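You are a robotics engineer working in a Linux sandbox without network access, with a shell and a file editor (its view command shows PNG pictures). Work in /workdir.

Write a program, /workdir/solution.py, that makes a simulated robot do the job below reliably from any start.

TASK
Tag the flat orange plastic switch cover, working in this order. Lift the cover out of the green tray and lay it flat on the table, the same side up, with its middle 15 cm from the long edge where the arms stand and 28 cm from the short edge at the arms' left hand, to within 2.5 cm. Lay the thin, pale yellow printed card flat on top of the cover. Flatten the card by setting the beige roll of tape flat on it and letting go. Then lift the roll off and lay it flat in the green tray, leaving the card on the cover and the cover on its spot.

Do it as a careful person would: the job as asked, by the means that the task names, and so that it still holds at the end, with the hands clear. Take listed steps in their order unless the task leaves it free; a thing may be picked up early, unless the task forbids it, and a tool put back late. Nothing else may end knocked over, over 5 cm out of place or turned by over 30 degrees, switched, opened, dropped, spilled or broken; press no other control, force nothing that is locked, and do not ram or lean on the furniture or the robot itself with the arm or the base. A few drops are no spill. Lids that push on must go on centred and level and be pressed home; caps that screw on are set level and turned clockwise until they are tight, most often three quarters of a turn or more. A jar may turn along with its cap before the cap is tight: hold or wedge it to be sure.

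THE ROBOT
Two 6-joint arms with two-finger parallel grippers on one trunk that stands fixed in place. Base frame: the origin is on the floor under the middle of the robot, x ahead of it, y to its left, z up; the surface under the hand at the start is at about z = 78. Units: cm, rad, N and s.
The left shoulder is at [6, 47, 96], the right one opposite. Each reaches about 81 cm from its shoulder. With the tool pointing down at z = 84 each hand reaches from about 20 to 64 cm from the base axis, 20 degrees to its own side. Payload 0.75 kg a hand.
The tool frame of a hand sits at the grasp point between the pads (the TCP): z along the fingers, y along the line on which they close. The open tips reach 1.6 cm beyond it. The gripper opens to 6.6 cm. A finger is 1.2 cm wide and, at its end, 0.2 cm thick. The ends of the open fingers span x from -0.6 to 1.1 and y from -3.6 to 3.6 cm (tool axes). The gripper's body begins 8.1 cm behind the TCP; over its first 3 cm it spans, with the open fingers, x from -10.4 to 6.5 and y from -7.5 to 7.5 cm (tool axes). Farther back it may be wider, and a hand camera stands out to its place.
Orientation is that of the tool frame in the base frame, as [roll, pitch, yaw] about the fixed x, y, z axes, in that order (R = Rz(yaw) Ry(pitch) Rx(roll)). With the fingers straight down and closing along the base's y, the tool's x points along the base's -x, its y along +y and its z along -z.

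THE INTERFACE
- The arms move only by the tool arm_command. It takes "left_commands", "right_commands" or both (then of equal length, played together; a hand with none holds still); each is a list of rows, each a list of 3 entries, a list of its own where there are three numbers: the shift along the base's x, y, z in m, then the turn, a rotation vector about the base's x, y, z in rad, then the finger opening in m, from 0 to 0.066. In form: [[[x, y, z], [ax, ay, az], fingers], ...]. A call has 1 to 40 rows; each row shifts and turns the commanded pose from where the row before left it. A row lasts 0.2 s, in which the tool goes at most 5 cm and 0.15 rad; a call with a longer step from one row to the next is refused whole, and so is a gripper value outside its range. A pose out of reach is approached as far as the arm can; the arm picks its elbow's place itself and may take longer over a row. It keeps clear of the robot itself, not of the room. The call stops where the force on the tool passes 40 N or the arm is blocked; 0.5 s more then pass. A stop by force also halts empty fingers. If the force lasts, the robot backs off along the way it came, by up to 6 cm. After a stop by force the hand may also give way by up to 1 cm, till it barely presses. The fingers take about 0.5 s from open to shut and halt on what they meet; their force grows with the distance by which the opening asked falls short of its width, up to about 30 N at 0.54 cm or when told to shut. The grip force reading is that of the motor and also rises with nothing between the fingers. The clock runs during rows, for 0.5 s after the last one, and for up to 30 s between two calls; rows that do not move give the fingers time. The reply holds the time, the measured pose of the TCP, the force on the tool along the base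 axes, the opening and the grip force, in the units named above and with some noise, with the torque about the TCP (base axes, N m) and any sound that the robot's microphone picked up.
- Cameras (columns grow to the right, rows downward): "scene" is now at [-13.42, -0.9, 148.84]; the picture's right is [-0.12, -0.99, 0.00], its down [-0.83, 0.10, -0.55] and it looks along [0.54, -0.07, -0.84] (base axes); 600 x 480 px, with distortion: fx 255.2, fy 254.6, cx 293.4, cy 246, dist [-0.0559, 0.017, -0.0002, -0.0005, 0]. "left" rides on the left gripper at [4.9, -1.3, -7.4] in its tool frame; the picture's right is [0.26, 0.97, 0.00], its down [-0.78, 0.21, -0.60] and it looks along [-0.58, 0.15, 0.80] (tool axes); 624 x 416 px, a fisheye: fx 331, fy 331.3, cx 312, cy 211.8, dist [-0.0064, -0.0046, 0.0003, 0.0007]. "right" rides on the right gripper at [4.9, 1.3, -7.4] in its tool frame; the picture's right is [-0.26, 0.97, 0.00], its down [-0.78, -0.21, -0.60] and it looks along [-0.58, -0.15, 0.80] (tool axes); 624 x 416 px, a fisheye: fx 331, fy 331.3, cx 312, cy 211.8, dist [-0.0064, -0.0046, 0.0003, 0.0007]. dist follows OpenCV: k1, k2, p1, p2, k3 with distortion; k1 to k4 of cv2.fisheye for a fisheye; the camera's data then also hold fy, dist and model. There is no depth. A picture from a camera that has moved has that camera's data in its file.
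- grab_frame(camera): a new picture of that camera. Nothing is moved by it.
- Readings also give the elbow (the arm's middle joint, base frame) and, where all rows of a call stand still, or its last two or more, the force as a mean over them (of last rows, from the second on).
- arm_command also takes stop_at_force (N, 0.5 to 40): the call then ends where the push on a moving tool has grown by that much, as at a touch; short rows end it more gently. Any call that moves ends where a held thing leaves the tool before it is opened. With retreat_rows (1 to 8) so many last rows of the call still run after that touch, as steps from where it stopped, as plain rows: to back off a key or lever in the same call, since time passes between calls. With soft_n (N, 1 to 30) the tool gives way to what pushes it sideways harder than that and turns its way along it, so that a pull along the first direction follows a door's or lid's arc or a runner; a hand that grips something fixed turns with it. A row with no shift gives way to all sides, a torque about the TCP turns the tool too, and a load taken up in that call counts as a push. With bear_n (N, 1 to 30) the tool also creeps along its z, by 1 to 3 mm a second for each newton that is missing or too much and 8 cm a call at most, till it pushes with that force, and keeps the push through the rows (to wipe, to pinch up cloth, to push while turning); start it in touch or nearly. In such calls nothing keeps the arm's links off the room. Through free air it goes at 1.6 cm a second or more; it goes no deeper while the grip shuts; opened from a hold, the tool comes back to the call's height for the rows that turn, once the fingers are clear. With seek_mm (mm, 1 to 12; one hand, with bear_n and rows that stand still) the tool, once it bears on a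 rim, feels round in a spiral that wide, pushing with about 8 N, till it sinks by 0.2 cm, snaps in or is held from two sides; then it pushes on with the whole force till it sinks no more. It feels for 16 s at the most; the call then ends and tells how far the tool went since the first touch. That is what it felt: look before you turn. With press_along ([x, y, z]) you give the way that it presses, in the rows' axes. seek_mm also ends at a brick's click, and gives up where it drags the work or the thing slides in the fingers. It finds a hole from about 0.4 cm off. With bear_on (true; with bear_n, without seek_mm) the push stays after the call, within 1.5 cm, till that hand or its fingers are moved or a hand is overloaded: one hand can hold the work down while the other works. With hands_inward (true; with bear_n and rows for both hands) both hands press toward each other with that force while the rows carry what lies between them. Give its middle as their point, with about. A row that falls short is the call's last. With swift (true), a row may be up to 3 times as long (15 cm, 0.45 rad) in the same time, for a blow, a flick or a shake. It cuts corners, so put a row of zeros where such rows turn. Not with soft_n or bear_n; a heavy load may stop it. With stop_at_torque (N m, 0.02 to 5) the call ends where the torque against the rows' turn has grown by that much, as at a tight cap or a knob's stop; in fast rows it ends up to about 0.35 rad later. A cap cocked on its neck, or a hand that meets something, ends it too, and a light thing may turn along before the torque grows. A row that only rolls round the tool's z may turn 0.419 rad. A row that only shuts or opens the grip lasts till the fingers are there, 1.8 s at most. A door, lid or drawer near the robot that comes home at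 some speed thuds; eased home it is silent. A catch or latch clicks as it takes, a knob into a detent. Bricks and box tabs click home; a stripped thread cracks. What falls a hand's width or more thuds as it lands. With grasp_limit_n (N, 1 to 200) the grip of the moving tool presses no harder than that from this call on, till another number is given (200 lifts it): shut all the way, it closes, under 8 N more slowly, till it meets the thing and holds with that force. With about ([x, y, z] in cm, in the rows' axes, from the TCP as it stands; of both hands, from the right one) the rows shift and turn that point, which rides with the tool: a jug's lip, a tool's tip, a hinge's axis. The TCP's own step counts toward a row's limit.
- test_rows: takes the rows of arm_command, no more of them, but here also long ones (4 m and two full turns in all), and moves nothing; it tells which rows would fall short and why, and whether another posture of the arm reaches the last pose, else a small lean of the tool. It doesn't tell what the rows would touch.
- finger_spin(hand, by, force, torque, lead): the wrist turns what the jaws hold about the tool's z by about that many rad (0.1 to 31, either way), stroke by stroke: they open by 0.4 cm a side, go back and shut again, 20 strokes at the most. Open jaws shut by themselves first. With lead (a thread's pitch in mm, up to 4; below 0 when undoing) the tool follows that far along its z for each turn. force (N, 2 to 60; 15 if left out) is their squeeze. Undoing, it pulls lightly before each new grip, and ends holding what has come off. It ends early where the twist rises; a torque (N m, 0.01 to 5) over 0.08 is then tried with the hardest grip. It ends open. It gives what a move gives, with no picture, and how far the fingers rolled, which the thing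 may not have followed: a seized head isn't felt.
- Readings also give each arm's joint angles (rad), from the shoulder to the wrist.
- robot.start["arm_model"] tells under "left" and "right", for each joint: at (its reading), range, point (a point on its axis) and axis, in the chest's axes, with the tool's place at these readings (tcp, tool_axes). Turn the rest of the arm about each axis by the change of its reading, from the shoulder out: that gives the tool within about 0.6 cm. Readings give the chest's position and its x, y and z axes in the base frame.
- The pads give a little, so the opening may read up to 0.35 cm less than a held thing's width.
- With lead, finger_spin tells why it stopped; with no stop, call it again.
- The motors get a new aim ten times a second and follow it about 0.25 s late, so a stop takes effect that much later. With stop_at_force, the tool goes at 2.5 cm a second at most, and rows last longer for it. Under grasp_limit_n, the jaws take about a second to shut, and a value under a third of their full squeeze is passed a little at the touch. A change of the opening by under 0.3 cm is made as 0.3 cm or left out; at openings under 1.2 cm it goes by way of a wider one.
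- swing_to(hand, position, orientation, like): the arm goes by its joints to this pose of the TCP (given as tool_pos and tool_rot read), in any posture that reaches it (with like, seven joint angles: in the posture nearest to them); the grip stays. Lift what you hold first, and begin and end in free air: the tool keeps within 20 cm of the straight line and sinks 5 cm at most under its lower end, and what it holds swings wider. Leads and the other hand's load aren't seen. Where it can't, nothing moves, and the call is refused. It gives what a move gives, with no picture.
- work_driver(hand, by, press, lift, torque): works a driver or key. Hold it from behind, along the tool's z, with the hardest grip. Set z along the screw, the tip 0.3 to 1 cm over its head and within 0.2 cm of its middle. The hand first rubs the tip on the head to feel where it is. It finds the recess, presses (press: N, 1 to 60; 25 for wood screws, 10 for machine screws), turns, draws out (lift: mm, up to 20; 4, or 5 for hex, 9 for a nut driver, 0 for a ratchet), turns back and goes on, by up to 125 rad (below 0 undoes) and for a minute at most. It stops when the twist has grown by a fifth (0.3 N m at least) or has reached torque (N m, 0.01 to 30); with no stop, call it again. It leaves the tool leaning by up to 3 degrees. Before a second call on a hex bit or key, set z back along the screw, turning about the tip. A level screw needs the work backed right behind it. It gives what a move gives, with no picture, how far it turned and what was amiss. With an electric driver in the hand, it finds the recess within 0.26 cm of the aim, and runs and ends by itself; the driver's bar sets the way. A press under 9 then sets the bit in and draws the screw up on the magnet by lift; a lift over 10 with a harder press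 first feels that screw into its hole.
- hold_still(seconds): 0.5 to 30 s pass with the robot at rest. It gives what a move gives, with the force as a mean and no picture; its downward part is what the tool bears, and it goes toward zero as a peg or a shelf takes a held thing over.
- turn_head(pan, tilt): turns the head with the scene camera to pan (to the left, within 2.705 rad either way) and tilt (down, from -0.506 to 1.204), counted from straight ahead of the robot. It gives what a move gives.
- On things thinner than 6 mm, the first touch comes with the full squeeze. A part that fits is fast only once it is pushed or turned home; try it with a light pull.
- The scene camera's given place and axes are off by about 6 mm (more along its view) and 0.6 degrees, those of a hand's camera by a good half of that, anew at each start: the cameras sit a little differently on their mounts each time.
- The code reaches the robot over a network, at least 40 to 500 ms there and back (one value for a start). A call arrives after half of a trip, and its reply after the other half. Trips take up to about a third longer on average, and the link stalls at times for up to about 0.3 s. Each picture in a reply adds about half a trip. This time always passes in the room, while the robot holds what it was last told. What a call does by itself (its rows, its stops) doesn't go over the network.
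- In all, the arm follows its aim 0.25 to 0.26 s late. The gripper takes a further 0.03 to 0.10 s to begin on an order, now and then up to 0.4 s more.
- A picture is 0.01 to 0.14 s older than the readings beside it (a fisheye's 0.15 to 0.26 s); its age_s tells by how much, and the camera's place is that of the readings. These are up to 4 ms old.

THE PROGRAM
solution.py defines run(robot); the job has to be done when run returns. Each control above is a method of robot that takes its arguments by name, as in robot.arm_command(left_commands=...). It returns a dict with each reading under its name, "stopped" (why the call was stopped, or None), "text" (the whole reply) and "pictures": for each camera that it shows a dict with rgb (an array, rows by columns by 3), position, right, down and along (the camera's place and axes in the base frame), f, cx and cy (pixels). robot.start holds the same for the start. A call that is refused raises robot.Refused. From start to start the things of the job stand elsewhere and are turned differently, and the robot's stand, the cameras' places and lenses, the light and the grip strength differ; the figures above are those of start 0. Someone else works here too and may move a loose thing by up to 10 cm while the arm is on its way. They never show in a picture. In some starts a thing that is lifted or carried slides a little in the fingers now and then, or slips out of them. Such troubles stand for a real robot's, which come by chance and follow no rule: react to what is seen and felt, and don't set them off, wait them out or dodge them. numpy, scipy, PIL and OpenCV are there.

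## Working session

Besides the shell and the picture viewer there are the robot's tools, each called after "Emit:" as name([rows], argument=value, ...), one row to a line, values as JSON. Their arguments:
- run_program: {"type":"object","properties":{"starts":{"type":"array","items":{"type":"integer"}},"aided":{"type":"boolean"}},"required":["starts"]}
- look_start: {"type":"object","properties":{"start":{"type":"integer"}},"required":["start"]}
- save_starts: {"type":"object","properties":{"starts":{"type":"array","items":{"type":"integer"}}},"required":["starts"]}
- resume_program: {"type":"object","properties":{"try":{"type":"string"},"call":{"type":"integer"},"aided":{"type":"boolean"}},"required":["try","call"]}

Start 0 reads:
time: 0.0
left_tool_pos: [34.72, 7.07, 103.84]
left_tool_rot: [3.131, -0.007, 3.14]
left_force: [-0.2, 0.2, 0.2]
left_torque: [-0.05, 0.03, 0.02]
left_gripper_width: 6.59
left_finger_force: 0.0
left_joint angles: [0.948, 0.508, 0.0, 0.913, 0.0, 1.735, 0.946]
left_elbow: [17.61, 30.89, 119.32]
right_tool_pos: [41.85, -30.67, 105.03]
right_tool_rot: [-3.136, -0.011, -3.14]
right_force: [1.2, -0.3, 1.0]
right_torque: [-0.03, 0.0, 0.03]
right_gripper_width: 6.59
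right_finger_force: 0.0
right_joint angles: [0.428, 0.124, 0.0, 1.447, 0.0, 1.583, 0.426]
right_elbow: [14.8, -43.0, 125.01]
chest position: [-0.01, -0.01, 96.0]
chest axes: [[1.0, 0.0, 0.0], [0.0, 1.0, 0.0], [0.0, 0.0, 1.0]]
head pan, tilt: [-0.124, 0.993]
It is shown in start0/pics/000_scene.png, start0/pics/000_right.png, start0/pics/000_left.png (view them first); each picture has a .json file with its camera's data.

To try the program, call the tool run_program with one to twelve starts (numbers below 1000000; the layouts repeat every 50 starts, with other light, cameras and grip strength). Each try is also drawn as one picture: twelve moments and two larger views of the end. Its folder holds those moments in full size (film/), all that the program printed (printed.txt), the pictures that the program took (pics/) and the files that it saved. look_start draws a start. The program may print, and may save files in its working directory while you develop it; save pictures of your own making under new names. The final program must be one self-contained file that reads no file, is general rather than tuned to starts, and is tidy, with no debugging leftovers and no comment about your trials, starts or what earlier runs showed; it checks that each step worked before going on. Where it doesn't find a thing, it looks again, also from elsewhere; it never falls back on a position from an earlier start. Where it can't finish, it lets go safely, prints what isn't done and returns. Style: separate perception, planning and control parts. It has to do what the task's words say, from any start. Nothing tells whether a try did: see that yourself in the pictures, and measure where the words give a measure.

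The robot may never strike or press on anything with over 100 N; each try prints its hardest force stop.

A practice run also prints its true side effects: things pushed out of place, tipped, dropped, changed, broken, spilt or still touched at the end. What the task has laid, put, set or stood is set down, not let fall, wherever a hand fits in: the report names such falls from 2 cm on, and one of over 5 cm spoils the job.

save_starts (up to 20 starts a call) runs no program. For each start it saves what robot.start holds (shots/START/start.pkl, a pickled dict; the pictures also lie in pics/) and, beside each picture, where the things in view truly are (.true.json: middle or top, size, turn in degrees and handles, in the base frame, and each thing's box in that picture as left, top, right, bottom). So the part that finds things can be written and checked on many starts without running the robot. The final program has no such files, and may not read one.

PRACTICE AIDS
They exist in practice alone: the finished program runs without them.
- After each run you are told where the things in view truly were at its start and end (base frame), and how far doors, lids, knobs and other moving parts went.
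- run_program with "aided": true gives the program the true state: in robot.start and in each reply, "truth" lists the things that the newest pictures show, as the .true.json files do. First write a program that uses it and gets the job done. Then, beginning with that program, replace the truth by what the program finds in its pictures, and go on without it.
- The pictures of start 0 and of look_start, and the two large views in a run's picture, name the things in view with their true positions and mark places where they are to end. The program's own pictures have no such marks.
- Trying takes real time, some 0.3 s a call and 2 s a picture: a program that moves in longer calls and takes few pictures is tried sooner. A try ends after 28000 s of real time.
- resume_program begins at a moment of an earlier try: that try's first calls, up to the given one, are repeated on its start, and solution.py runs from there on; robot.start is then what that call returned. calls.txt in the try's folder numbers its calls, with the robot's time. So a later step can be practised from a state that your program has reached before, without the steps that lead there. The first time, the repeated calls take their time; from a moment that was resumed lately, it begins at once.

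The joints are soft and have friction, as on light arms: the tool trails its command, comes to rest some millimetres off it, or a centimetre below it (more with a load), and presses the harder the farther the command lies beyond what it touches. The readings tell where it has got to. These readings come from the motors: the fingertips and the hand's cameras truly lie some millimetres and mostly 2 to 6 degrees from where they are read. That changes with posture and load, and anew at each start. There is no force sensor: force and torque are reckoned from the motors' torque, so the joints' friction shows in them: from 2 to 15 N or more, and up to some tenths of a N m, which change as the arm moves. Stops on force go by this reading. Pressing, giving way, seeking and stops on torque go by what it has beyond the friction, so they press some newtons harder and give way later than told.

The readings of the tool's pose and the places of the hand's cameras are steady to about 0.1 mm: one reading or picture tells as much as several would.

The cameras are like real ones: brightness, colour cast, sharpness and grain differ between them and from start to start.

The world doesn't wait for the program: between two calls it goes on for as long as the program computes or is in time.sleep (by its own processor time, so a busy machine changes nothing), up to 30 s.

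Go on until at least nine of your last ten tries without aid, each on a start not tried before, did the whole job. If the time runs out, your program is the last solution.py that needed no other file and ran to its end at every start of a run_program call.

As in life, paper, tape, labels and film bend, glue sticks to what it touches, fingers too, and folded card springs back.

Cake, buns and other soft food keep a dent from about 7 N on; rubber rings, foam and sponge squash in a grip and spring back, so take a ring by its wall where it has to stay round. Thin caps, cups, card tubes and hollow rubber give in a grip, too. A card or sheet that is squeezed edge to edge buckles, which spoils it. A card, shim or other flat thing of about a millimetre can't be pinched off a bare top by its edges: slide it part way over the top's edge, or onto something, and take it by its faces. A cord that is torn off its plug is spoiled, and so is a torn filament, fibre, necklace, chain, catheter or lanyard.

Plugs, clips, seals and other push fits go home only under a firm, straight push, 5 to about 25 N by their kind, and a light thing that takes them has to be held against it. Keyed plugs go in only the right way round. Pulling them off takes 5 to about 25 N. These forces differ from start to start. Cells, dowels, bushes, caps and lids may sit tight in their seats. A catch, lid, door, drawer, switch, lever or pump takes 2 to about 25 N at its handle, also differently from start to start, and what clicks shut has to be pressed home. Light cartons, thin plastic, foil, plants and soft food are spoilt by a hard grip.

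```bash
cd /workdir; ls -laR . | head -50; for f in start0/pics/*.json; do echo $f; cat $f; echo; done; nproc; free -g; python3 -c "import cv2, numpy, scipy; print(cv2.__version__, numpy.__version__, scipy.__version__)"; pip list 2>/dev/null
```

```text
.:
total 16
drwxr-xr-x  4 agent agent 4096 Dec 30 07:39 .
drwxr-xr-x 22 root  root  4096 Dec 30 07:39 ..
drwxr-xr-x  2 agent agent 4096 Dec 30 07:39 pics
drwxr-xr-x  3 agent agent 4096 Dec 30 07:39 start0

./pics:
total 8
drwxr-xr-x 2 agent agent 4096 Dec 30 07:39 .
drwxr-xr-x 4 agent agent 4096 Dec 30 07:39 ..

./start0:
total 12
drwxr-xr-x 3 agent agent 4096 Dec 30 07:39 .
drwxr-xr-x 4 agent agent 4096 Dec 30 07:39 ..
drwxr-xr-x 2 agent agent 4096 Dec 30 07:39 pics

./start0/pics:
total 1116
drwxr-xr-x 2 agent agent   4096 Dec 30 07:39 .
drwxr-xr-x 3 agent agent   4096 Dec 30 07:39 ..
-rw-r--r-- 1 agent agent    270 Jan  1  1970 000_left.json
-rw-r--r-- 1 agent agent 368712 Jan  1  1970 000_left.png
-rw-r--r-- 1 agent agent    275 Jan  1  1970 000_right.json
-rw-r--r-- 1 agent agent 339623 Jan  1  1970 000_right.png
-rw-r--r-- 1 agent agent    274 Jan  1  1970 000_scene.json
-rw-r--r-- 1 agent agent 407781 Jan  1  1970 000_scene.png
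start0/pics/000_left.json
{"position": [29.91, 5.76, 111.25], "right": [-0.2548, 0.9669, 0.0135], "down": [0.7796, 0.1972, 0.5944], "along": [0.5721, 0.162, -0.804], "f": 331.0, "cx": 312.0, "cy": 211.8, "fy": 331.3, "dist": [-0.0064, -0.0046, 0.0003, 0.0007], "model": "fisheye", "age_s": 0.249}
start0/pics/000_right.json
{"position": [37.05, -29.42, 112.43], "right": [0.2542, 0.9672, -0.0064], "down": [0.7816, -0.2015, 0.5904], "along": [0.5698, -0.1551, -0.807], "f": 331.0, "cx": 312.0, "cy": 211.8, "fy": 331.3, "dist": [-0.0064, -0.0046, 0.0003, 0.0007], "model": "fisheye", "age_s": 0.174}
start0/pics/000_scene.json
{"position": [-13.42, -0.9, 148.84], "right": [-0.123, -0.9924, 0.0], "down": [-0.8313, 0.1031, -0.5462], "along": [0.5421, -0.0672, -0.8376], "f": 255.2, "cx": 293.4, "cy": 246.0, "fy": 254.6, "dist": [-0.0559, 0.017, -0.0002, -0.0005, 0], "model": "radial", "age_s": 0.04}
2
               total        used        free      shared  buff/cache   available
Mem:               3           0           3           0           0           3
Swap:              0           0           0
4.12.0 2.3.5 1.16.1
```

View /workdir/start0/pics/000_scene.png

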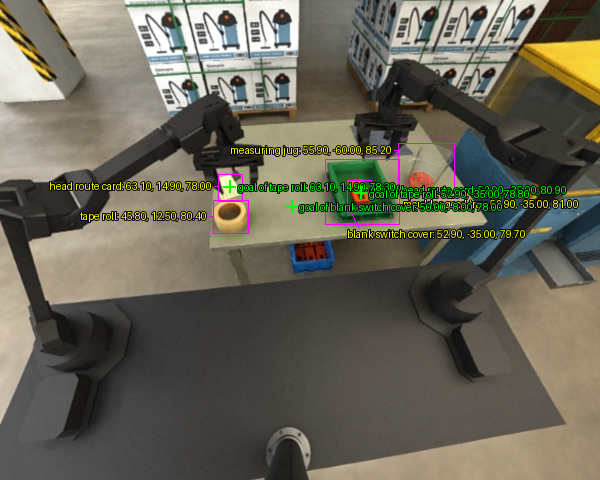

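View /workdir/start0/pics/000_left.png

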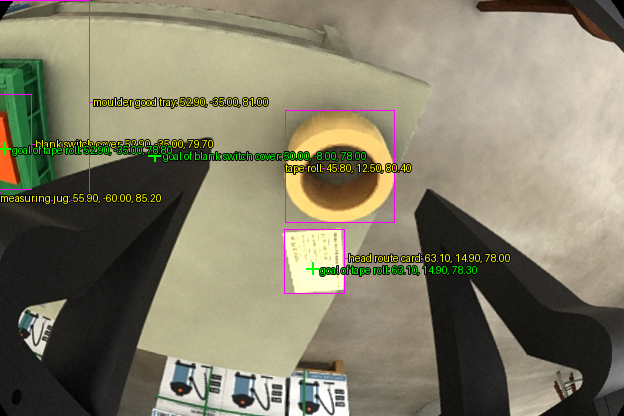

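View /workdir/start0/pics/000_right.png

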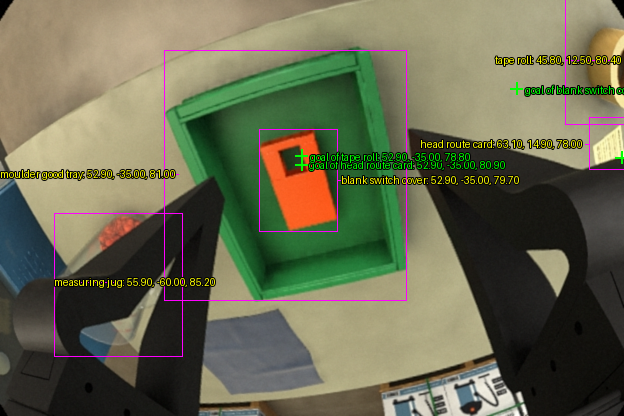

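Emit:
save_starts(starts=[0,1,2,3,4,5,6,7,8,9,10,11,12,13,14,15,16,17,18,19])

```text
shots/0: start.pkl, pics/000_scene.true.json, pics/000_right.true.json, pics/000_left.true.json
shots/1: start.pkl, pics/000_scene.true.json, pics/000_right.true.json, pics/000_left.true.json
shots/2: start.pkl, pics/000_scene.true.json, pics/000_right.true.json, pics/000_left.true.json
shots/3: start.pkl, pics/000_scene.true.json, pics/000_right.true.json, pics/000_left.true.json
shots/4: start.pkl, pics/000_scene.true.json, pics/000_right.true.json, pics/000_left.true.json
shots/5: start.pkl, pics/000_scene.true.json, pics/000_right.true.json, pics/000_left.true.json
shots/6: start.pkl, pics/000_scene.true.json, pics/000_right.true.json, pics/000_left.true.json
shots/7: start.pkl, pics/000_scene.true.json, pics/000_right.true.json, pics/000_left.true.json
shots/8: start.pkl, pics/000_scene.true.json, pics/000_right.true.json, pics/000_left.true.json
shots/9: start.pkl, pics/000_scene.true.json, pics/000_right.true.json, pics/000_left.true.json
shots/10: start.pkl, pics/000_scene.true.json, pics/000_right.true.json, pics/000_left.true.json
shots/11: start.pkl, pics/000_scene.true.json, pics/000_right.true.json, pics/000_left.true.json
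shots/12: start.pkl, pics/000_scene.true.json, pics/000_right.true.json, pics/000_left.true.json
shots/13: start.pkl, pics/000_scene.true.json, pics/000_right.true.json, pics/000_left.true.json
shots/14: start.pkl, pics/000_scene.true.json, pics/000_right.true.json, pics/000_left.true.json
shots/15: start.pkl, pics/000_scene.true.json, pics/000_right.true.json, pics/000_left.true.json
shots/16: start.pkl, pics/000_scene.true.json, pics/000_right.true.json, pics/000_left.true.json
shots/17: start.pkl, pics/000_scene.true.json, pics/000_right.true.json, pics/000_left.true.json
shots/18: start.pkl, pics/000_scene.true.json, pics/000_right.true.json, pics/000_left.true.json
shots/19: start.pkl, pics/000_scene.true.json, pics/000_right.true.json, pics/000_left.true.json
```

```bash
cd /workdir; ls -R shots/0; for c in scene left right; do cat shots/0/pics/000_$c.true.json; echo; done; python3 -c "
import pickle
d=pickle.load(open('shots/0/start.pkl','rb'))
for k,v in d.items():
    if k=='pictures':
        for c,p in v.items():
            print(c,{a:(b if a!='rgb' else b.shape) for a,b in p.items()})
    else: print(k,':',v)
"
```

```text
shots/0:
pics
start.pkl

shots/0/pics:
000_left.json
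000_left.png
000_left.true.json
000_right.json
000_right.png
000_right.true.json
000_scene.json
000_scene.png
000_scene.true.json
{"time_s": 0.0, "things": [{"name": "blank switch cover", "centre": [52.9, -35.0, 79.7], "size": [11.0, 6.0, 1.8], "yaw": 0.0, "tilt": 0, "foot_top_z": [78.8, 80.6], "box": [347, 180, 371, 205]}, {"name": "moulder table", "top": [55.0, -30.0, 78.0], "size": [34.0, 90.0], "yaw": 0.0}, {"name": "head route card", "centre": [63.1, 14.9, 78.0], "size": [12.7, 7.6, 0.0], "yaw": 21.0, "tilt": 0, "foot_top_z": [78.0, 78.0], "box": [218, 174, 242, 201]}, {"name": "tape roll", "centre": [45.8, 12.5, 80.4], "size": [11.0, 11.0, 4.8], "yaw": 174.0, "tilt": 0, "foot_top_z": [78.0, 82.8], "box": [213, 200, 248, 233]}, {"name": "moulder good tray", "top": [52.9, -35.0, 78.8], "size": [22.0, 16.0], "yaw": 0.0}, {"name": "moulder good tray", "centre": [52.9, -35.0, 81.0], "size": [26.0, 20.0, 6.0], "yaw": 0.0, "tilt": 0, "foot_top_z": [78.0, 84.0], "box": [325, 159, 399, 224]}, {"name": "measuring jug", "centre": [55.9, -60.0, 85.2], "size": [17.3, 12.0, 14.5], "yaw": 90.0, "tilt": 0, "foot_top_z": [78.0, 92.5], "handles": [[55.9, -52.0, 86.0]], "box": [398, 143, 454, 193]}]}
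{"time_s": 0.0, "things": [{"name": "blank switch cover", "centre": [52.9, -35.0, 79.7], "size": [11.0, 6.0, 1.8], "yaw": 0.0, "tilt": 0, "foot_top_z": [78.8, 80.6], "box": [-29, 94, 31, 189]}, {"name": "moulder table", "top": [55.0, -30.0, 78.0], "size": [34.0, 90.0], "yaw": 0.0}, {"name": "head route card", "centre": [63.1, 14.9, 78.0], "size": [12.7, 7.6, 0.0], "yaw": 21.0, "tilt": 0, "foot_top_z": [78.0, 78.0], "box": [284, 229, 344, 293]}, {"name": "tape roll", "centre": [45.8, 12.5, 80.4], "size": [11.0, 11.0, 4.8], "yaw": 174.0, "tilt": 0, "foot_top_z": [78.0, 82.8], "box": [285, 110, 394, 222]}, {"name": "moulder good tray", "top": [52.9, -35.0, 78.8], "size": [22.0, 16.0], "yaw": 0.0}, {"name": "moulder good tray", "centre": [52.9, -35.0, 81.0], "size": [26.0, 20.0, 6.0], "yaw": 0.0, "tilt": 0, "foot_top_z": [78.0, 84.0], "box": [-58, 0, 89, 200]}, {"name": "measuring jug", "centre": [55.9, -60.0, 85.2], "size": [17.3, 12.0, 14.5], "yaw": 90.0, "tilt": 0, "foot_top_z": [78.0, 92.5], "handles": [[55.9, -52.0, 86.0]], "box": [-56, 145, -52, 164]}]}
{"time_s": 0.0, "things": [{"name": "blank switch cover", "centre": [52.9, -35.0, 79.7], "size": [11.0, 6.0, 1.8], "yaw": 0.0, "tilt": 0, "foot_top_z": [78.8, 80.6], "box": [259, 129, 337, 231]}, {"name": "moulder table", "top": [55.0, -30.0, 78.0], "size": [34.0, 90.0], "yaw": 0.0}, {"name": "head route card", "centre": [63.1, 14.9, 78.0], "size": [12.7, 7.6, 0.0], "yaw": 21.0, "tilt": 0, "foot_top_z": [78.0, 78.0], "box": [589, 117, 625, 169]}, {"name": "tape roll", "centre": [45.8, 12.5, 80.4], "size": [11.0, 11.0, 4.8], "yaw": 174.0, "tilt": 0, "foot_top_z": [78.0, 82.8], "box": [565, -2, 665, 124]}, {"name": "moulder good tray", "top": [52.9, -35.0, 78.8], "size": [22.0, 16.0], "yaw": 0.0}, {"name": "moulder good tray",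 "centre": [52.9, -35.0, 81.0], "size": [26.0, 20.0, 6.0], "yaw": 0.0, "tilt": 0, "foot_top_z": [78.0, 84.0], "box": [164, 50, 406, 300]}, {"name": "measuring jug", "centre": [55.9, -60.0, 85.2], "size": [17.3, 12.0, 14.5], "yaw": 90.0, "tilt": 0, "foot_top_z": [78.0, 92.5], "handles": [[55.9, -52.0, 86.0]], "box": [54, 213, 182, 356]}]}
stopped : None
text : time: 0.0
left_tool_pos: [34.72, 7.07, 103.84]
left_tool_rot: [3.131, -0.007, 3.14]
left_force: [-0.2, 0.2, 0.2]
left_torque: [-0.05, 0.03, 0.02]
left_gripper_width: 6.59
left_finger_force: 0.0
left_joint angles: [0.948, 0.508, 0.0, 0.913, 0.0, 1.735, 0.946]
left_elbow: [17.61, 30.89, 119.32]
right_tool_pos: [41.85, -30.67, 105.03]
right_tool_rot: [-3.136, -0.011, -3.14]
right_force: [1.2, -0.3, 1.0]
right_torque: [-0.03, 0.0, 0.03]
right_gripper_width: 6.59
right_finger_force: 0.0
right_joint angles: [0.428, 0.124, 0.0, 1.447, 0.0, 1.583, 0.426]
right_elbow: [14.8, -43.0, 125.01]
chest position: [-0.01, -0.01, 96.0]
chest axes: [[1.0, 0.0, 0.0], [0.0, 1.0, 0.0], [0.0, 0.0, 1.0]]
head pan, tilt: [-0.124, 0.993]
time : 0.0
left_tool_pos : [34.72, 7.07, 103.84]
left_tool_rot : [3.131, -0.007, 3.14]
left_force : [-0.2, 0.2, 0.2]
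left_torque : [-0.05, 0.03, 0.02]
left_gripper_width : 6.59
left_finger_force : 0.0
left_joint angles : [0.948, 0.508, 0.0, 0.913, 0.0, 1.735, 0.946]
left_elbow : [17.61, 30.89, 119.32]
right_tool_pos : [41.85, -30.67, 105.03]
right_tool_rot : [-3.136, -0.011, -3.14]
right_force : [1.2, -0.3, 1.0]
right_torque : [-0.03, 0.0, 0.03]
right_gripper_width : 6.59
right_finger_force : 0.0
right_joint angles : [0.428, 0.124, 0.0, 1.447, 0.0, 1.583, 0.426]
right_elbow : [14.8, -43.0, 125.01]
chest position : [-0.01, -0.01, 96.0]
chest axes : [[1.0, 0.0, 0.0], [0.0, 1.0, 0.0], [0.0, 0.0, 1.0]]
head pan, tilt : [-0.124, 0.993]
scene {'position': array([-13.42,  -0.9 , 148.84]), 'right': array([-0.123 , -0.9924,  0.    ]), 'down': array([-0.8313,  0.1031, -0.5462]), 'along': array([ 0.5421, -0.0672, -0.8376]), 'f': 255.2, 'cx': 293.4, 'cy': 246.0, 'fy': 254.6, 'dist': array([-0.0559,  0.017 , -0.0002, -0.0005,  0.    ]), 'model': 'radial', 'age_s': 0.04, 'rgb': (480, 600, 3)}
right {'position': array([ 37.05, -29.42, 112.43]), 'right': array([ 0.2542,  0.9672, -0.0064]), 'down': array([ 0.7816, -0.2015,  0.5904]), 'along': array([ 0.5698, -0.1551, -0.807 ]), 'f': 331.0, 'cx': 312.0, 'cy': 211.8, 'fy': 331.3, 'dist': array([-0.0064, -0.0046,  0.0003,  0.0007]), 'model': 'fisheye', 'age_s': 0.174, 'rgb': (416, 624, 3)}
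left {'position': array([ 29.91,   5.76, 111.25]), 'right': array([-0.2548,  0.9669,  0.0135]), 'down': array([0.7796, 0.1972, 0.5944]), 'along': array([ 0.5721,  0.162 , -0.804 ]), 'f': 331.0, 'cx': 312.0, 'cy': 211.8, 'fy': 331.3, 'dist': array([-0.0064, -0.0046,  0.0003,  0.0007]), 'model': 'fisheye', 'age_s': 0.249, 'rgb': (416, 624, 3)}
arm_model : {'left': {'at': [0.94754, 0.50807, 0.0, 0.91246, -0.00017, 1.73433, 0.9451], 'range': [[-3.05433, 3.05433], [-1.81514, 1.22173], [0.0, 0.0], [0.03491, 3.10669], [-3.05433, 3.05433], [-1.8326, 2.19911], [-3.05433, 3.05433]], 'point': [[6.0, 47.0, -4.8], [6.0, 47.0, 0.0], [6.0, 47.0, 0.0], [17.56, 30.92, 23.31], [29.1, 14.87, 26.31], [34.87, 6.84, 27.8], [34.79, 6.95, 17.33]], 'axis': [[0.0, 0.0, -1.0], [0.812, 0.5837, 0.0], [0.0, 0.0, 0.0], [0.812, 0.5837, 0.0], [-0.5771, 0.8029, -0.1496], [0.812, 0.5837, 0.0001], [0.0077, -0.0109, 0.9999]], 'slides': [False, False, False, False, False, False, False], 'tcp': [34.72, 7.06, 7.83], 'tool_axes': [[-1.0, 0.0016, 0.0069], [0.0016, 0.9999, 0.0109], [-0.0069, 0.0109, -0.9999]]}, 'right': {'at': [0.42778, 0.12427, 0.0, 1.44705, -0.00052, 1.58249, 0.42551], 'range': [[-3.05433, 3.05433], [-1.81514, 1.22173], [0.0, 0.0], [0.03491, 3.10669], [-3.05433, 3.05433], [-1.8326, 2.19911], [-3.05433, 3.05433]], 'point': [[6.0, -47.0, -4.81], [6.0, -47.0, 0.0], [6.0, -47.0, 0.0], [14.76, -43.01, 29.03], [32.96, -34.71, 29.02], [42.06, -30.56, 29.01], [41.94, -30.62, 18.54]], 'axis': [[0.0, 0.0, 1.0], [-0.4149, 0.9099, 0.0], [0.0, 0.0, 0.0], [-0.4149, 0.9099, 0.0], [0.9099, 0.4149, -0.0006], [-0.4149, 0.9099, -0.0005], [-0.0109, -0.0056, -0.9999]], 'slides': [False, False, False, False, False, False, False], 'tcp': [41.84, -30.67, 9.04], 'tool_axes': [[-0.9999, -0.0015, 0.0102], [-0.0016, 1.0,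 -0.0056], [-0.0101, -0.0056, -0.9999]]}}
```

Emit:
save_starts(starts=[20,21,22,23,24,25,26,27,28,29])

```text
shots/20: start.pkl, pics/000_scene.true.json, pics/000_right.true.json, pics/000_left.true.json
shots/21: start.pkl, pics/000_scene.true.json, pics/000_right.true.json, pics/000_left.true.json
shots/22: start.pkl, pics/000_scene.true.json, pics/000_right.true.json, pics/000_left.true.json
shots/23: start.pkl, pics/000_scene.true.json, pics/000_right.true.json, pics/000_left.true.json
shots/24: start.pkl, pics/000_scene.true.json, pics/000_right.true.json, pics/000_left.true.json
shots/25: start.pkl, pics/000_scene.true.json, pics/000_right.true.json, pics/000_left.true.json
shots/26: start.pkl, pics/000_scene.true.json, pics/000_right.true.json, pics/000_left.true.json
shots/27: start.pkl, pics/000_scene.true.json, pics/000_right.true.json, pics/000_left.true.json
shots/28: start.pkl, pics/000_scene.true.json, pics/000_right.true.json, pics/000_left.true.json
shots/29: start.pkl, pics/000_scene.true.json, pics/000_right.true.json, pics/000_left.true.json
```

```bash
cd /workdir; mkdir -p dev; cat > dev/summ.py <<'E'
import json,pickle,sys,glob,os
for s in sorted(int(x) for x in os.listdir('shots')):
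    th={}
    for c in ['scene','left','right']:
        for t in json.load(open(f'shots/{s}/pics/000_{c}.true.json'))['things']:
            th[(t['name'],'top' in t)]=t
    d=pickle.load(open(f'shots/{s}/start.pkl','rb'))
    print('---',s,d['left_tool_pos'],d['right_tool_pos'],d['head pan, tilt'],d['pictures']['scene']['position'], d['chest position'], d['arm_model']['left']['point'][1])
    for k,t in th.items():
        print('   ',t['name'],t.get('centre',t.get('top')),t['size'],t['yaw'],t.get('tilt',''))
E
python3 dev/summ.py
```

```text
--- 0 [34.72, 7.07, 103.84] [41.85, -30.67, 105.03] [-0.124, 0.993] [-13.42  -0.9  148.84] [-0.01, -0.01, 96.0] [6.0, 47.0, 0.0]
    blank switch cover [52.9, -35.0, 79.7] [11.0, 6.0, 1.8] 0.0 0
    moulder table [55.0, -30.0, 78.0] [34.0, 90.0] 0.0 
    head route card [63.1, 14.9, 78.0] [12.7, 7.6, 0.0] 21.0 0
    tape roll [45.8, 12.5, 80.4] [11.0, 11.0, 4.8] 174.0 0
    moulder good tray [52.9, -35.0, 78.8] [22.0, 16.0] 0.0 
    moulder good tray [52.9, -35.0, 81.0] [26.0, 20.0, 6.0] 0.0 0
    measuring jug [55.9, -60.0, 85.2] [17.3, 12.0, 14.5] 90.0 0
--- 1 [35.05, 5.15, 99.0] [34.25, -23.98, 108.28] [-0.056, 1.002] [-13.44  -0.4  148.77] [0.0, -0.0, 96.02] [6.0, 47.0, 0.0]
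    blank switch cover [45.0, -39.3, 79.7] [11.0, 6.0, 1.8] 0.0 0
    moulder table [50.0, -30.0, 78.0] [34.0, 90.0] 0.0 
    head route card [58.6, 14.2, 78.0] [12.7, 7.6, 0.0] -90.0 0
    tape roll [35.6, 3.9, 80.4] [11.0, 11.0, 4.8] 37.0 0
    moulder good tray [45.0, -39.3, 78.8] [22.0, 16.0] 0.0 
    moulder good tray [45.0, -39.3, 81.0] [26.0, 20.0, 6.0] 0.0 0
--- 2 [34.82, 6.47, 98.98] [30.55, -17.95, 107.29] [-0.049, 0.841] [-12.46  -0.41 150.02] [-0.0, -0.02, 96.0] [6.0, 47.0, 0.0]
    blank switch cover [47.9, -30.0, 79.7] [11.0, 6.0, 1.8] 0.0 0
    moulder table [50.0, -25.0, 78.0] [34.0, 90.0] 0.0 
    head route card [53.1, 17.6, 78.0] [12.7, 7.6, 0.0] 103.0 0
    tape roll [38.7, 13.7, 80.4] [11.0, 11.0, 4.8] -118.0 0
    moulder good tray [47.9, -30.0, 78.8] [22.0, 16.0] 0.0 
    moulder good tray [47.9, -30.0, 81.0] [26.0, 20.0, 6.0] 0.0 0
--- 3 [27.89, 7.78, 105.39] [40.61, -26.74, 103.11] [-0.222, 0.937] [-13.2   -1.68 149.25] [0.0, -0.0, 96.0] [6.0, 47.0, 0.0]
    blank switch cover [41.9, -30.0, 79.7] [11.0, 6.0, 1.8] 0.0 0
    moulder table [50.0, -25.0, 78.0] [34.0, 90.0] 0.0 
    head route card [57.7, 18.3, 78.0] [12.7, 7.6, 0.0] -43.0 0
    tape roll [35.7, 14.7, 80.4] [11.0, 11.0, 4.8] -13.0 0
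    moulder good tray [41.9, -30.0, 78.8] [22.0, 16.0] 0.0 
    moulder good tray [41.9, -30.0, 81.0] [26.0, 20.0, 6.0] 0.0 0
    measuring jug [44.9, -55.0, 85.2] [17.3, 12.0, 14.5] 90.0 0
--- 4 [35.12, 4.43, 103.16] [33.27, -25.33, 103.3] [-0.272, 0.796] [-12.51  -2.28 150.4 ] [-0.0, 0.0, 96.0] [6.0, 47.0, 0.0]
    blank switch cover [52.2, -35.0, 79.7] [11.0, 6.0, 1.8] 0.0 0
    moulder table [50.0, -30.0, 78.0] [34.0, 90.0] 0.0 
    head route card [61.8, 15.0, 78.0] [12.7, 7.6, 0.0] -9.0 0
    tape roll [40.2, 9.4, 80.4] [11.0, 11.0, 4.8] 128.0 0
    moulder good tray [52.2, -35.0, 78.8] [22.0, 16.0] 0.0 
    moulder good tray [52.2, -35.0, 81.0] [26.0, 20.0, 6.0] 0.0 0
--- 5 [33.94, 10.19, 98.98] [43.14, -23.33, 99.14] [-0.309, 0.906] [-13.19  -2.39 149.51] [-0.0, 0.01, 96.0] [6.0, 47.0, 0.0]
    blank switch cover [47.5, -30.0, 79.7] [11.0, 6.0, 1.8] 0.0 0
    moulder table [50.0, -25.0, 78.0] [34.0, 90.0] 0.0 
    head route card [60.4, 19.2, 78.0] [12.7, 7.6, 0.0] 171.0 0
    tape roll [41.5, 9.0, 80.4] [11.0, 11.0, 4.8] -179.0 0
    moulder good tray [47.5, -30.0, 78.8] [22.0, 16.0] 0.0 
    moulder good tray [47.5, -30.0, 81.0] [26.0, 20.0, 6.0] 0.0 0
    measuring jug [50.5, -55.0, 85.2] [17.3, 12.0, 14.5] 90.0 0
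--- 6 [34.5, 7.86, 99.01] [32.01, -15.18, 106.89] [-0.304, 1.072] [-14.22  -2.03 148.29] [-0.01, 0.0, 96.01] [6.0, 47.0, 0.0]
    blank switch cover [45.0, -27.6, 79.7] [11.0, 6.0, 1.8] 0.0 0
    moulder table [50.0, -25.0, 78.0] [34.0, 90.0] 0.0 
    head route card [51.0, 16.7, 78.0] [12.7, 7.6, 0.0] -86.0 0
    tape roll [39.3, 10.5, 80.4] [11.0, 11.0, 4.8] 174.0 0
    moulder good tray [45.0, -27.6, 78.8] [22.0, 16.0] 0.0 
    moulder good tray [45.0, -27.6, 81.0] [26.0, 20.0, 6.0] 0.0 0
--- 7 [33.31, 12.02, 105.19] [30.56, -17.9, 107.98] [-0.22, 0.883] [-12.88  -1.76 149.68] [-0.0, 0.01, 95.98] [6.0, 47.0, 0.0]
    blank switch cover [45.0, -26.7, 79.7] [11.0, 6.0, 1.8] 0.0 0
    moulder table [50.0, -25.0, 78.0] [34.0, 90.0] 0.0 
    head route card [63.6, 17.5, 78.0] [12.7, 7.6, 0.0] -119.0 0
    tape roll [45.9, 14.3, 80.4] [11.0, 11.0, 4.8] 35.0 0
    moulder good tray [45.0, -26.7, 78.8] [22.0, 16.0] 0.0 
    moulder good tray [45.0, -26.7, 81.0] [26.0, 20.0, 6.0] 0.0 0
--- 8 [26.9, 10.89, 107.26] [30.73, -17.64, 110.98] [0.106, 0.618] [-11.49   0.98 151.99] [0.02, -0.01, 96.0] [6.0, 47.0, 0.0]
    blank switch cover [50.0, -30.3, 79.7] [11.0, 6.0, 1.8] 0.0 0
    moulder table [55.0, -20.0, 78.0] [34.0, 90.0] 0.0 
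    head route card [68.7, 17.5, 78.0] [12.7, 7.6, 0.0] 111.0 0
    tape roll [46.2, 15.0, 80.4] [11.0, 11.0, 4.8] 166.0 0
    moulder good tray [50.0, -30.3, 78.8] [22.0, 16.0] 0.0 
    moulder good tray [50.0, -30.3, 81.0] [26.0, 20.0, 6.0] 0.0 0
--- 9 [28.3, 6.57, 105.73] [35.71, -21.79, 104.75] [-0.271, 0.819] [-12.63  -2.23 150.21] [0.01, 0.01, 96.0] [6.0, 47.0, 0.0]
    blank switch cover [49.9, -30.0, 79.7] [11.0, 6.0, 1.8] 0.0 0
    moulder table [50.0, -25.0, 78.0] [34.0, 90.0] 0.0 
    head route card [56.6, 14.1, 78.0] [12.7, 7.6, 0.0] -147.0 0
    tape roll [37.8, 10.4, 80.4] [11.0, 11.0, 4.8] 118.0 0
    moulder good tray [49.9, -30.0, 78.8] [22.0, 16.0] 0.0 
    moulder good tray [49.9, -30.0, 81.0] [26.0, 20.0, 6.0] 0.0 0
    measuring jug [52.9, -55.0, 85.2] [17.3, 12.0, 14.5] 90.0 0
--- 10 [33.64, 10.96, 99.03] [31.44, -16.33, 111.08] [-0.01, 0.88] [-1.2660e+01 -8.0000e-02  1.4971e+02] [-0.0, 0.01, 96.0] [6.0, 47.0, 0.0]
    blank switch cover [50.0, -29.4, 79.7] [11.0, 6.0, 1.8] 0.0 0
    moulder table [55.0, -20.0, 78.0] [34.0, 90.0] 0.0 
    head route card [67.9, 21.6, 78.0] [12.7, 7.6, 0.0] -121.0 0
    tape roll [45.1, 19.6, 80.4] [11.0, 11.0, 4.8] 26.0 0
    moulder good tray [50.0, -29.4, 78.8] [22.0, 16.0] 0.0 
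    moulder good tray [50.0, -29.4, 81.0] [26.0, 20.0, 6.0] 0.0 0
--- 11 [28.35, 6.23, 104.98] [30.97, -17.21, 109.53] [-0.105, 1.012] [-13.53  -0.75 148.7 ] [0.0, -0.01, 96.0] [6.0, 47.0, 0.0]
    blank switch cover [50.5, -30.0, 79.7] [11.0, 6.0, 1.8] 0.0 0
    moulder table [50.0, -25.0, 78.0] [34.0, 90.0] 0.0 
    head route card [64.6, 16.2, 78.0] [12.7, 7.6, 0.0] -74.0 0
    tape roll [42.1, 8.6, 80.4] [11.0, 11.0, 4.8] -22.0 0
    moulder good tray [50.5, -30.0, 78.8] [22.0, 16.0] 0.0 
    moulder good tray [50.5, -30.0, 81.0] [26.0, 20.0, 6.0] 0.0 0
--- 12 [34.74, 6.53, 98.98] [31.13, -16.95, 107.75] [-0.293, 0.878] [-13.    -2.32 149.72] [-0.0, -0.01, 96.0] [6.0, 47.0, 0.0]
    blank switch cover [53.5, -30.0, 79.7] [11.0, 6.0, 1.8] 0.0 0
    moulder table [50.0, -25.0, 78.0] [34.0, 90.0] 0.0 
    head route card [64.1, 17.6, 78.0] [12.7, 7.6, 0.0] 45.0 0
    tape roll [43.5, 9.9, 80.4] [11.0, 11.0, 4.8] -110.0 0
    moulder good tray [53.5, -30.0, 78.8] [22.0, 16.0] 0.0 
    moulder good tray [53.5, -30.0, 81.0] [26.0, 20.0, 6.0] 0.0 0
--- 13 [28.95, 2.25, 105.56] [37.94, -25.33, 106.49] [-0.351, 1.012] [-13.95  -2.47 148.69] [0.01, -0.0, 96.0] [6.0, 47.0, 0.0]
    blank switch cover [54.3, -35.0, 79.7] [11.0, 6.0, 1.8] 0.0 0
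    moulder table [55.0, -30.0, 78.0] [34.0, 90.0] 0.0 
    head route card [61.9, 9.6, 78.0] [12.7, 7.6, 0.0] -171.0 0
    tape roll [44.6, 3.4, 80.4] [11.0, 11.0, 4.8] -179.0 0
    moulder good tray [54.3, -35.0, 78.8] [22.0, 16.0] 0.0 
    moulder good tray [54.3, -35.0, 81.0] [26.0, 20.0, 6.0] 0.0 0
--- 14 [35.14, 4.51, 103.23] [34.95, -22.96, 102.13] [-0.208, 1.056] [-13.95  -1.43 148.39] [-0.01, -0.01, 96.0] [6.0, 47.0, 0.0]
    blank switch cover [53.3, -35.0, 79.7] [11.0, 6.0, 1.8] 0.0 0
    moulder table [50.0, -30.0, 78.0] [34.0, 90.0] 0.0 
    head route card [62.0, 12.6, 78.0] [12.7, 7.6, 0.0] 131.0 0
    tape roll [41.2, 9.6, 80.4] [11.0, 11.0, 4.8] 143.0 0
    moulder good tray [53.3, -35.0, 78.8] [22.0, 16.0] 0.0 
    moulder good tray [53.3, -35.0, 81.0] [26.0, 20.0, 6.0] 0.0 0
--- 15 [34.41, 8.41, 99.0] [35.92, -26.33, 106.1] [-0.141, 0.824] [-12.43  -1.17 150.17] [-0.01, 0.01, 96.0] [6.0, 47.0, 0.0]
    blank switch cover [49.8, -35.0, 79.7] [11.0, 6.0, 1.8] 0.0 0
    moulder table [50.0, -30.0, 78.0] [34.0, 90.0] 0.0 
    head route card [54.9, 10.9, 78.0] [12.7, 7.6, 0.0] 104.0 0
    tape roll [40.4, 5.9, 80.4] [11.0, 11.0, 4.8] 180.0 0
    moulder good tray [49.8, -35.0, 78.8] [22.0, 16.0] 0.0 
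    moulder good tray [49.8, -35.0, 81.0] [26.0, 20.0, 6.0] 0.0 0
    measuring jug [52.8, -60.0, 85.2] [17.3, 12.0, 14.5] 90.0 0
--- 16 [27.76, 8.34, 105.76] [31.5, -16.2, 109.97] [-0.082, 0.717] [-11.86  -0.72 151.08] [-0.0, 0.0, 96.0] [6.0, 47.0, 0.0]
    blank switch cover [55.6, -30.0, 79.7] [11.0, 6.0, 1.8] 0.0 0
    moulder table [55.0, -25.0, 78.0] [34.0, 90.0] 0.0 
    head route card [67.6, 20.1, 78.0] [12.7, 7.6, 0.0] 25.0 0
    tape roll [41.9, 12.0, 80.4] [11.0, 11.0, 4.8] -178.0 0
    moulder good tray [55.6, -30.0, 78.8] [22.0, 16.0] 0.0 
    moulder good tray [55.6, -30.0, 81.0] [26.0, 20.0, 6.0] 0.0 0
--- 17 [32.79, 13.3, 103.72] [33.12, -12.53, 104.64] [0.11, 1.019] [-13.6    0.78 148.64] [0.02, -0.01, 95.98] [6.0, 47.0, 0.0]
    blank switch cover [53.7, -25.0, 79.7] [11.0, 6.0, 1.8] 0.0 0
    moulder table [55.0, -20.0, 78.0] [34.0, 90.0] 0.0 
    head route card [60.7, 20.5, 78.0] [12.7, 7.6, 0.0] 104.0 0
    tape roll [45.3, 12.8, 80.4] [11.0, 11.0, 4.8] -85.0 0
    moulder good tray [53.7, -25.0, 78.8] [22.0, 16.0] 0.0 
    moulder good tray [53.7, -25.0, 81.0] [26.0, 20.0, 6.0] 0.0 0
--- 18 [33.65, 11.05, 99.05] [31.55, -16.13, 110.44] [-0.159, 0.976] [-13.35  -1.18 148.96] [-0.0, -0.01, 96.01] [6.0, 47.0, 0.0]
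    blank switch cover [55.5, -30.0, 79.7] [11.0, 6.0, 1.8] 0.0 0
    moulder table [55.0, -25.0, 78.0] [34.0, 90.0] 0.0 
    head route card [70.1, 19.7, 78.0] [12.7, 7.6, 0.0] 30.0 0
    tape roll [54.4, 18.2, 80.4] [11.0, 11.0, 4.8] 53.0 0
    moulder good tray [55.5, -30.0, 78.8] [22.0, 16.0] 0.0 
    moulder good tray [55.5, -30.0, 81.0] [26.0, 20.0, 6.0] 0.0 0
--- 19 [27.89, 7.96, 104.97] [31.02, -17.06, 105.1] [-0.267, 1.012] [-13.76  -1.9  148.69] [-0.0, -0.0, 96.01] [6.0, 47.0, 0.0]
    blank switch cover [45.0, -33.1, 79.7] [11.0, 6.0, 1.8] 0.0 0
    head route card [63.8, 15.3, 78.0] [12.7, 7.6, 0.0] 119.0 0
    tape roll [39.0, 11.2, 80.4] [11.0, 11.0, 4.8] 115.0 0
    moulder good tray [45.0, -33.1, 78.8] [22.0, 16.0] 0.0 
    moulder good tray [45.0, -33.1, 81.0] [26.0, 20.0, 6.0] 0.0 0
--- 20 [28.64, 4.83, 106.86] [30.01, -18.86, 110.17] [-0.094, 0.962] [-13.2   -0.7  149.07] [-0.0, -0.02, 96.0] [6.0, 47.0, 0.0]
    blank switch cover [45.0, -35.3, 79.7] [11.0, 6.0, 1.8] 0.0 0
    moulder table [50.0, -25.0, 78.0] [34.0, 90.0] 0.0 
    head route card [60.6, 16.1, 78.0] [12.7, 7.6, 0.0] 66.0 0
    tape roll [37.8, 9.7, 80.4] [11.0, 11.0, 4.8] -31.0 0
    moulder good tray [45.0, -35.3, 78.8] [22.0, 16.0] 0.0 
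    moulder good tray [45.0, -35.3, 81.0] [26.0, 20.0, 6.0] 0.0 0
--- 21 [28.14, 6.85, 104.75] [36.57, -20.3, 99.18] [-0.281, 0.892] [-13.05  -2.21 149.61] [-0.0, -0.0, 96.0] [6.0, 47.0, 0.0]
    blank switch cover [49.4, -30.0, 79.7] [11.0, 6.0, 1.8] 0.0 0
    moulder table [50.0, -25.0, 78.0] [34.0, 90.0] 0.0 
    head route card [64.0, 18.6, 78.0] [12.7, 7.6, 0.0] -73.0 0
    tape roll [43.3, 15.1, 80.4] [11.0, 11.0, 4.8] -157.0 0
    moulder good tray [49.4, -30.0, 78.8] [22.0, 16.0] 0.0 
    moulder good tray [49.4, -30.0, 81.0] [26.0, 20.0, 6.0] 0.0 0
    measuring jug [52.4, -55.0, 85.2] [17.3, 12.0, 14.5] 90.0 0
--- 22 [32.44, 14.2, 99.05] [36.07, -21.18, 106.43] [-0.171, 0.714] [-11.94  -1.51 151.12] [0.01, -0.01, 95.99] [6.0, 47.0, 0.0]
    blank switch cover [53.7, -25.0, 79.7] [11.0, 6.0, 1.8] 0.0 0
    moulder table [55.0, -20.0, 78.0] [34.0, 90.0] 0.0 
    head route card [68.1, 24.3, 78.0] [12.7, 7.6, 0.0] -76.0 0
    tape roll [42.6, 16.1, 80.4] [11.0, 11.0, 4.8] -44.0 0
    moulder good tray [53.7, -25.0, 78.8] [22.0, 16.0] 0.0 
    moulder good tray [53.7, -25.0, 81.0] [26.0, 20.0, 6.0] 0.0 0
    measuring jug [56.7, -50.0, 85.2] [17.3, 12.0, 14.5] 90.0 0
--- 23 [33.66, 11.1, 101.22] [37.32, -18.85, 99.14] [0.047, 0.869] [-12.61   0.38 149.8 ] [0.01, 0.0, 95.99] [6.0, 47.0, 0.0]
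    blank switch cover [58.3, -25.0, 79.7] [11.0, 6.0, 1.8] 0.0 0
    moulder table [55.0, -20.0, 78.0] [34.0, 90.0] 0.0 
    head route card [65.3, 19.0, 78.0] [12.7, 7.6, 0.0] 118.0 0
    tape roll [40.5, 17.2, 80.4] [11.0, 11.0, 4.8] 96.0 0
    moulder good tray [58.3, -25.0, 78.8] [22.0, 16.0] 0.0 
    moulder good tray [58.3, -25.0, 81.0] [26.0, 20.0, 6.0] 0.0 0
    measuring jug [61.3, -50.0, 85.2] [17.3, 12.0, 14.5] 90.0 0
--- 24 [34.06, 9.82, 104.7] [32.95, -25.81, 111.84] [-0.005, 0.785] [-1.2160e+01 -5.0000e-02  1.5049e+02] [0.02, 0.0, 95.99] [6.0, 47.0, 0.0]
    blank switch cover [52.2, -30.0, 79.7] [11.0, 6.0, 1.8] 0.0 0
    moulder table [50.0, -25.0, 78.0] [34.0, 90.0] 0.0 
    head route card [52.2, 9.2, 78.0] [12.7, 7.6, 0.0] 5.0 0
    tape roll [35.9, 7.3, 80.4] [11.0, 11.0, 4.8] -87.0 0
    moulder good tray [52.2, -30.0, 78.8] [22.0, 16.0] 0.0 
    moulder good tray [52.2, -30.0, 81.0] [26.0, 20.0, 6.0] 0.0 0
--- 25 [35.13, 22.79, 104.15] [33.63, -11.02, 102.4] [-0.059, 0.838] [-12.45  -0.5  150.05] [-0.02, 0.01, 95.99] [6.0, 47.0, 0.0]
    blank switch cover [50.0, -19.7, 79.7] [11.0, 6.0, 1.8] 0.0 0
    moulder table [55.0, -10.0, 78.0] [34.0, 90.0] 0.0 
    head route card [70.9, 26.8, 78.0] [12.7, 7.6, 0.0] 70.0 0
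    tape roll [43.8, 25.1, 80.4] [11.0, 11.0, 4.8] -81.0 0
    moulder good tray [50.0, -19.7, 78.8] [22.0, 16.0] 0.0 
    moulder good tray [50.0, -19.7, 81.0] [26.0, 20.0, 6.0] 0.0 0
    measuring jug [53.0, -44.6, 85.2] [17.3, 12.0, 14.5] 90.0 0
--- 26 [33.44, 11.5, 99.09] [31.45, -16.29, 106.28] [0.024, 0.696] [-11.74   0.22 151.27] [0.0, 0.0, 96.01] [6.0, 47.0, 0.0]
    blank switch cover [50.5, -30.0, 79.7] [11.0, 6.0, 1.8] 0.0 0
    moulder table [50.0, -25.0, 78.0] [34.0, 90.0] 0.0 
    head route card [65.0, 17.2, 78.0] [12.7, 7.6, 0.0] -95.0 0
    tape roll [52.4, 8.6, 80.4] [11.0, 11.0, 4.8] 77.0 0
    moulder good tray [50.5, -30.0, 78.8] [22.0, 16.0] 0.0 
    moulder good tray [50.5, -30.0, 81.0] [26.0, 20.0, 6.0] 0.0 0
--- 27 [35.1, 4.71, 98.94] [30.59, -17.82, 111.99] [-0.337, 0.977] [-13.69  -2.46 148.95] [0.01, -0.01, 95.99] [6.0, 47.0, 0.0]
    blank switch cover [50.0, -35.0, 79.7] [11.0, 6.0, 1.8] 0.0 0
    moulder table [55.0, -25.0, 78.0] [34.0, 90.0] 0.0 
    head route card [60.2, 12.6, 78.0] [12.7, 7.6, 0.0] 135.0 0
    tape roll [41.0, 8.4, 80.4] [11.0, 11.0, 4.8] -11.0 0
    moulder good tray [50.0, -35.0, 78.8] [22.0, 16.0] 0.0 
    moulder good tray [50.0, -35.0, 81.0] [26.0, 20.0, 6.0] 0.0 0
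--- 28 [28.31, 6.37, 106.79] [30.48, -18.11, 109.19] [-0.239, 0.724] [-12.12  -2.1  151.02] [-0.0, 0.0, 96.03] [6.0, 47.0, 0.0]
    blank switch cover [50.6, -30.0, 79.7] [11.0, 6.0, 1.8] 0.0 0
    moulder table [50.0, -25.0, 78.0] [34.0, 90.0] 0.0 
    head route card [64.7, 16.7, 78.0] [12.7, 7.6, 0.0] -152.0 0
    tape roll [39.4, 10.1, 80.4] [11.0, 11.0, 4.8] -153.0 0
    moulder good tray [50.6, -30.0, 78.8] [22.0, 16.0] 0.0 
    moulder good tray [50.6, -30.0, 81.0] [26.0, 20.0, 6.0] 0.0 0
--- 29 [33.28, 12.22, 103.75] [29.78, -19.11, 111.31] [0.063, 1.065] [-13.87   0.43 148.33] [0.0, 0.01, 95.99] [6.0, 47.0, 0.0]
    blank switch cover [42.0, -30.0, 79.7] [11.0, 6.0, 1.8] 0.0 0
    moulder table [50.0, -25.0, 78.0] [34.0, 90.0] 0.0 
    head route card [56.1, 19.5, 78.0] [12.7, 7.6, 0.0] 178.0 0
    tape roll [35.3, 13.5, 80.4] [11.0, 11.0, 4.8] 156.0 0
    moulder good tray [42.0, -30.0, 78.8] [22.0, 16.0] 0.0 
    moulder good tray [42.0, -30.0, 81.0] [26.0, 20.0, 6.0] 0.0 0
```

```bash
cd /workdir; cat > dev/mont.py <<'E'
import pickle,sys,numpy as np,cv2
def mont(ims,n):
    while len(ims)%n: ims.append(np.zeros_like(ims[0]))
    return np.vstack([np.hstack(ims[i:i+n]) for i in range(0,len(ims),n)])
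if __name__=='__main__':
    cam=sys.argv[1]; a,b=int(sys.argv[2]),int(sys.argv[3])
    ims=[]
    for s in range(a,b):
        d=pickle.load(open(f'shots/{s}/start.pkl','rb'))
        im=d['pictures'][cam]['rgb'][:,:,::-1].copy()
        if cam=='scene': im=cv2.resize(im[80:320,130:510],None,fx=1.6,fy=1.6,interpolation=cv2.INTER_CUBIC)
        cv2.putText(im,str(s),(5,25),0,0.9,(0,0,255),2)
        ims.append(im)
    cv2.imwrite('/tmp/m.png',mont(ims,3))
E
python3 dev/mont.py scene 0 12
```

```text
(no output)
```

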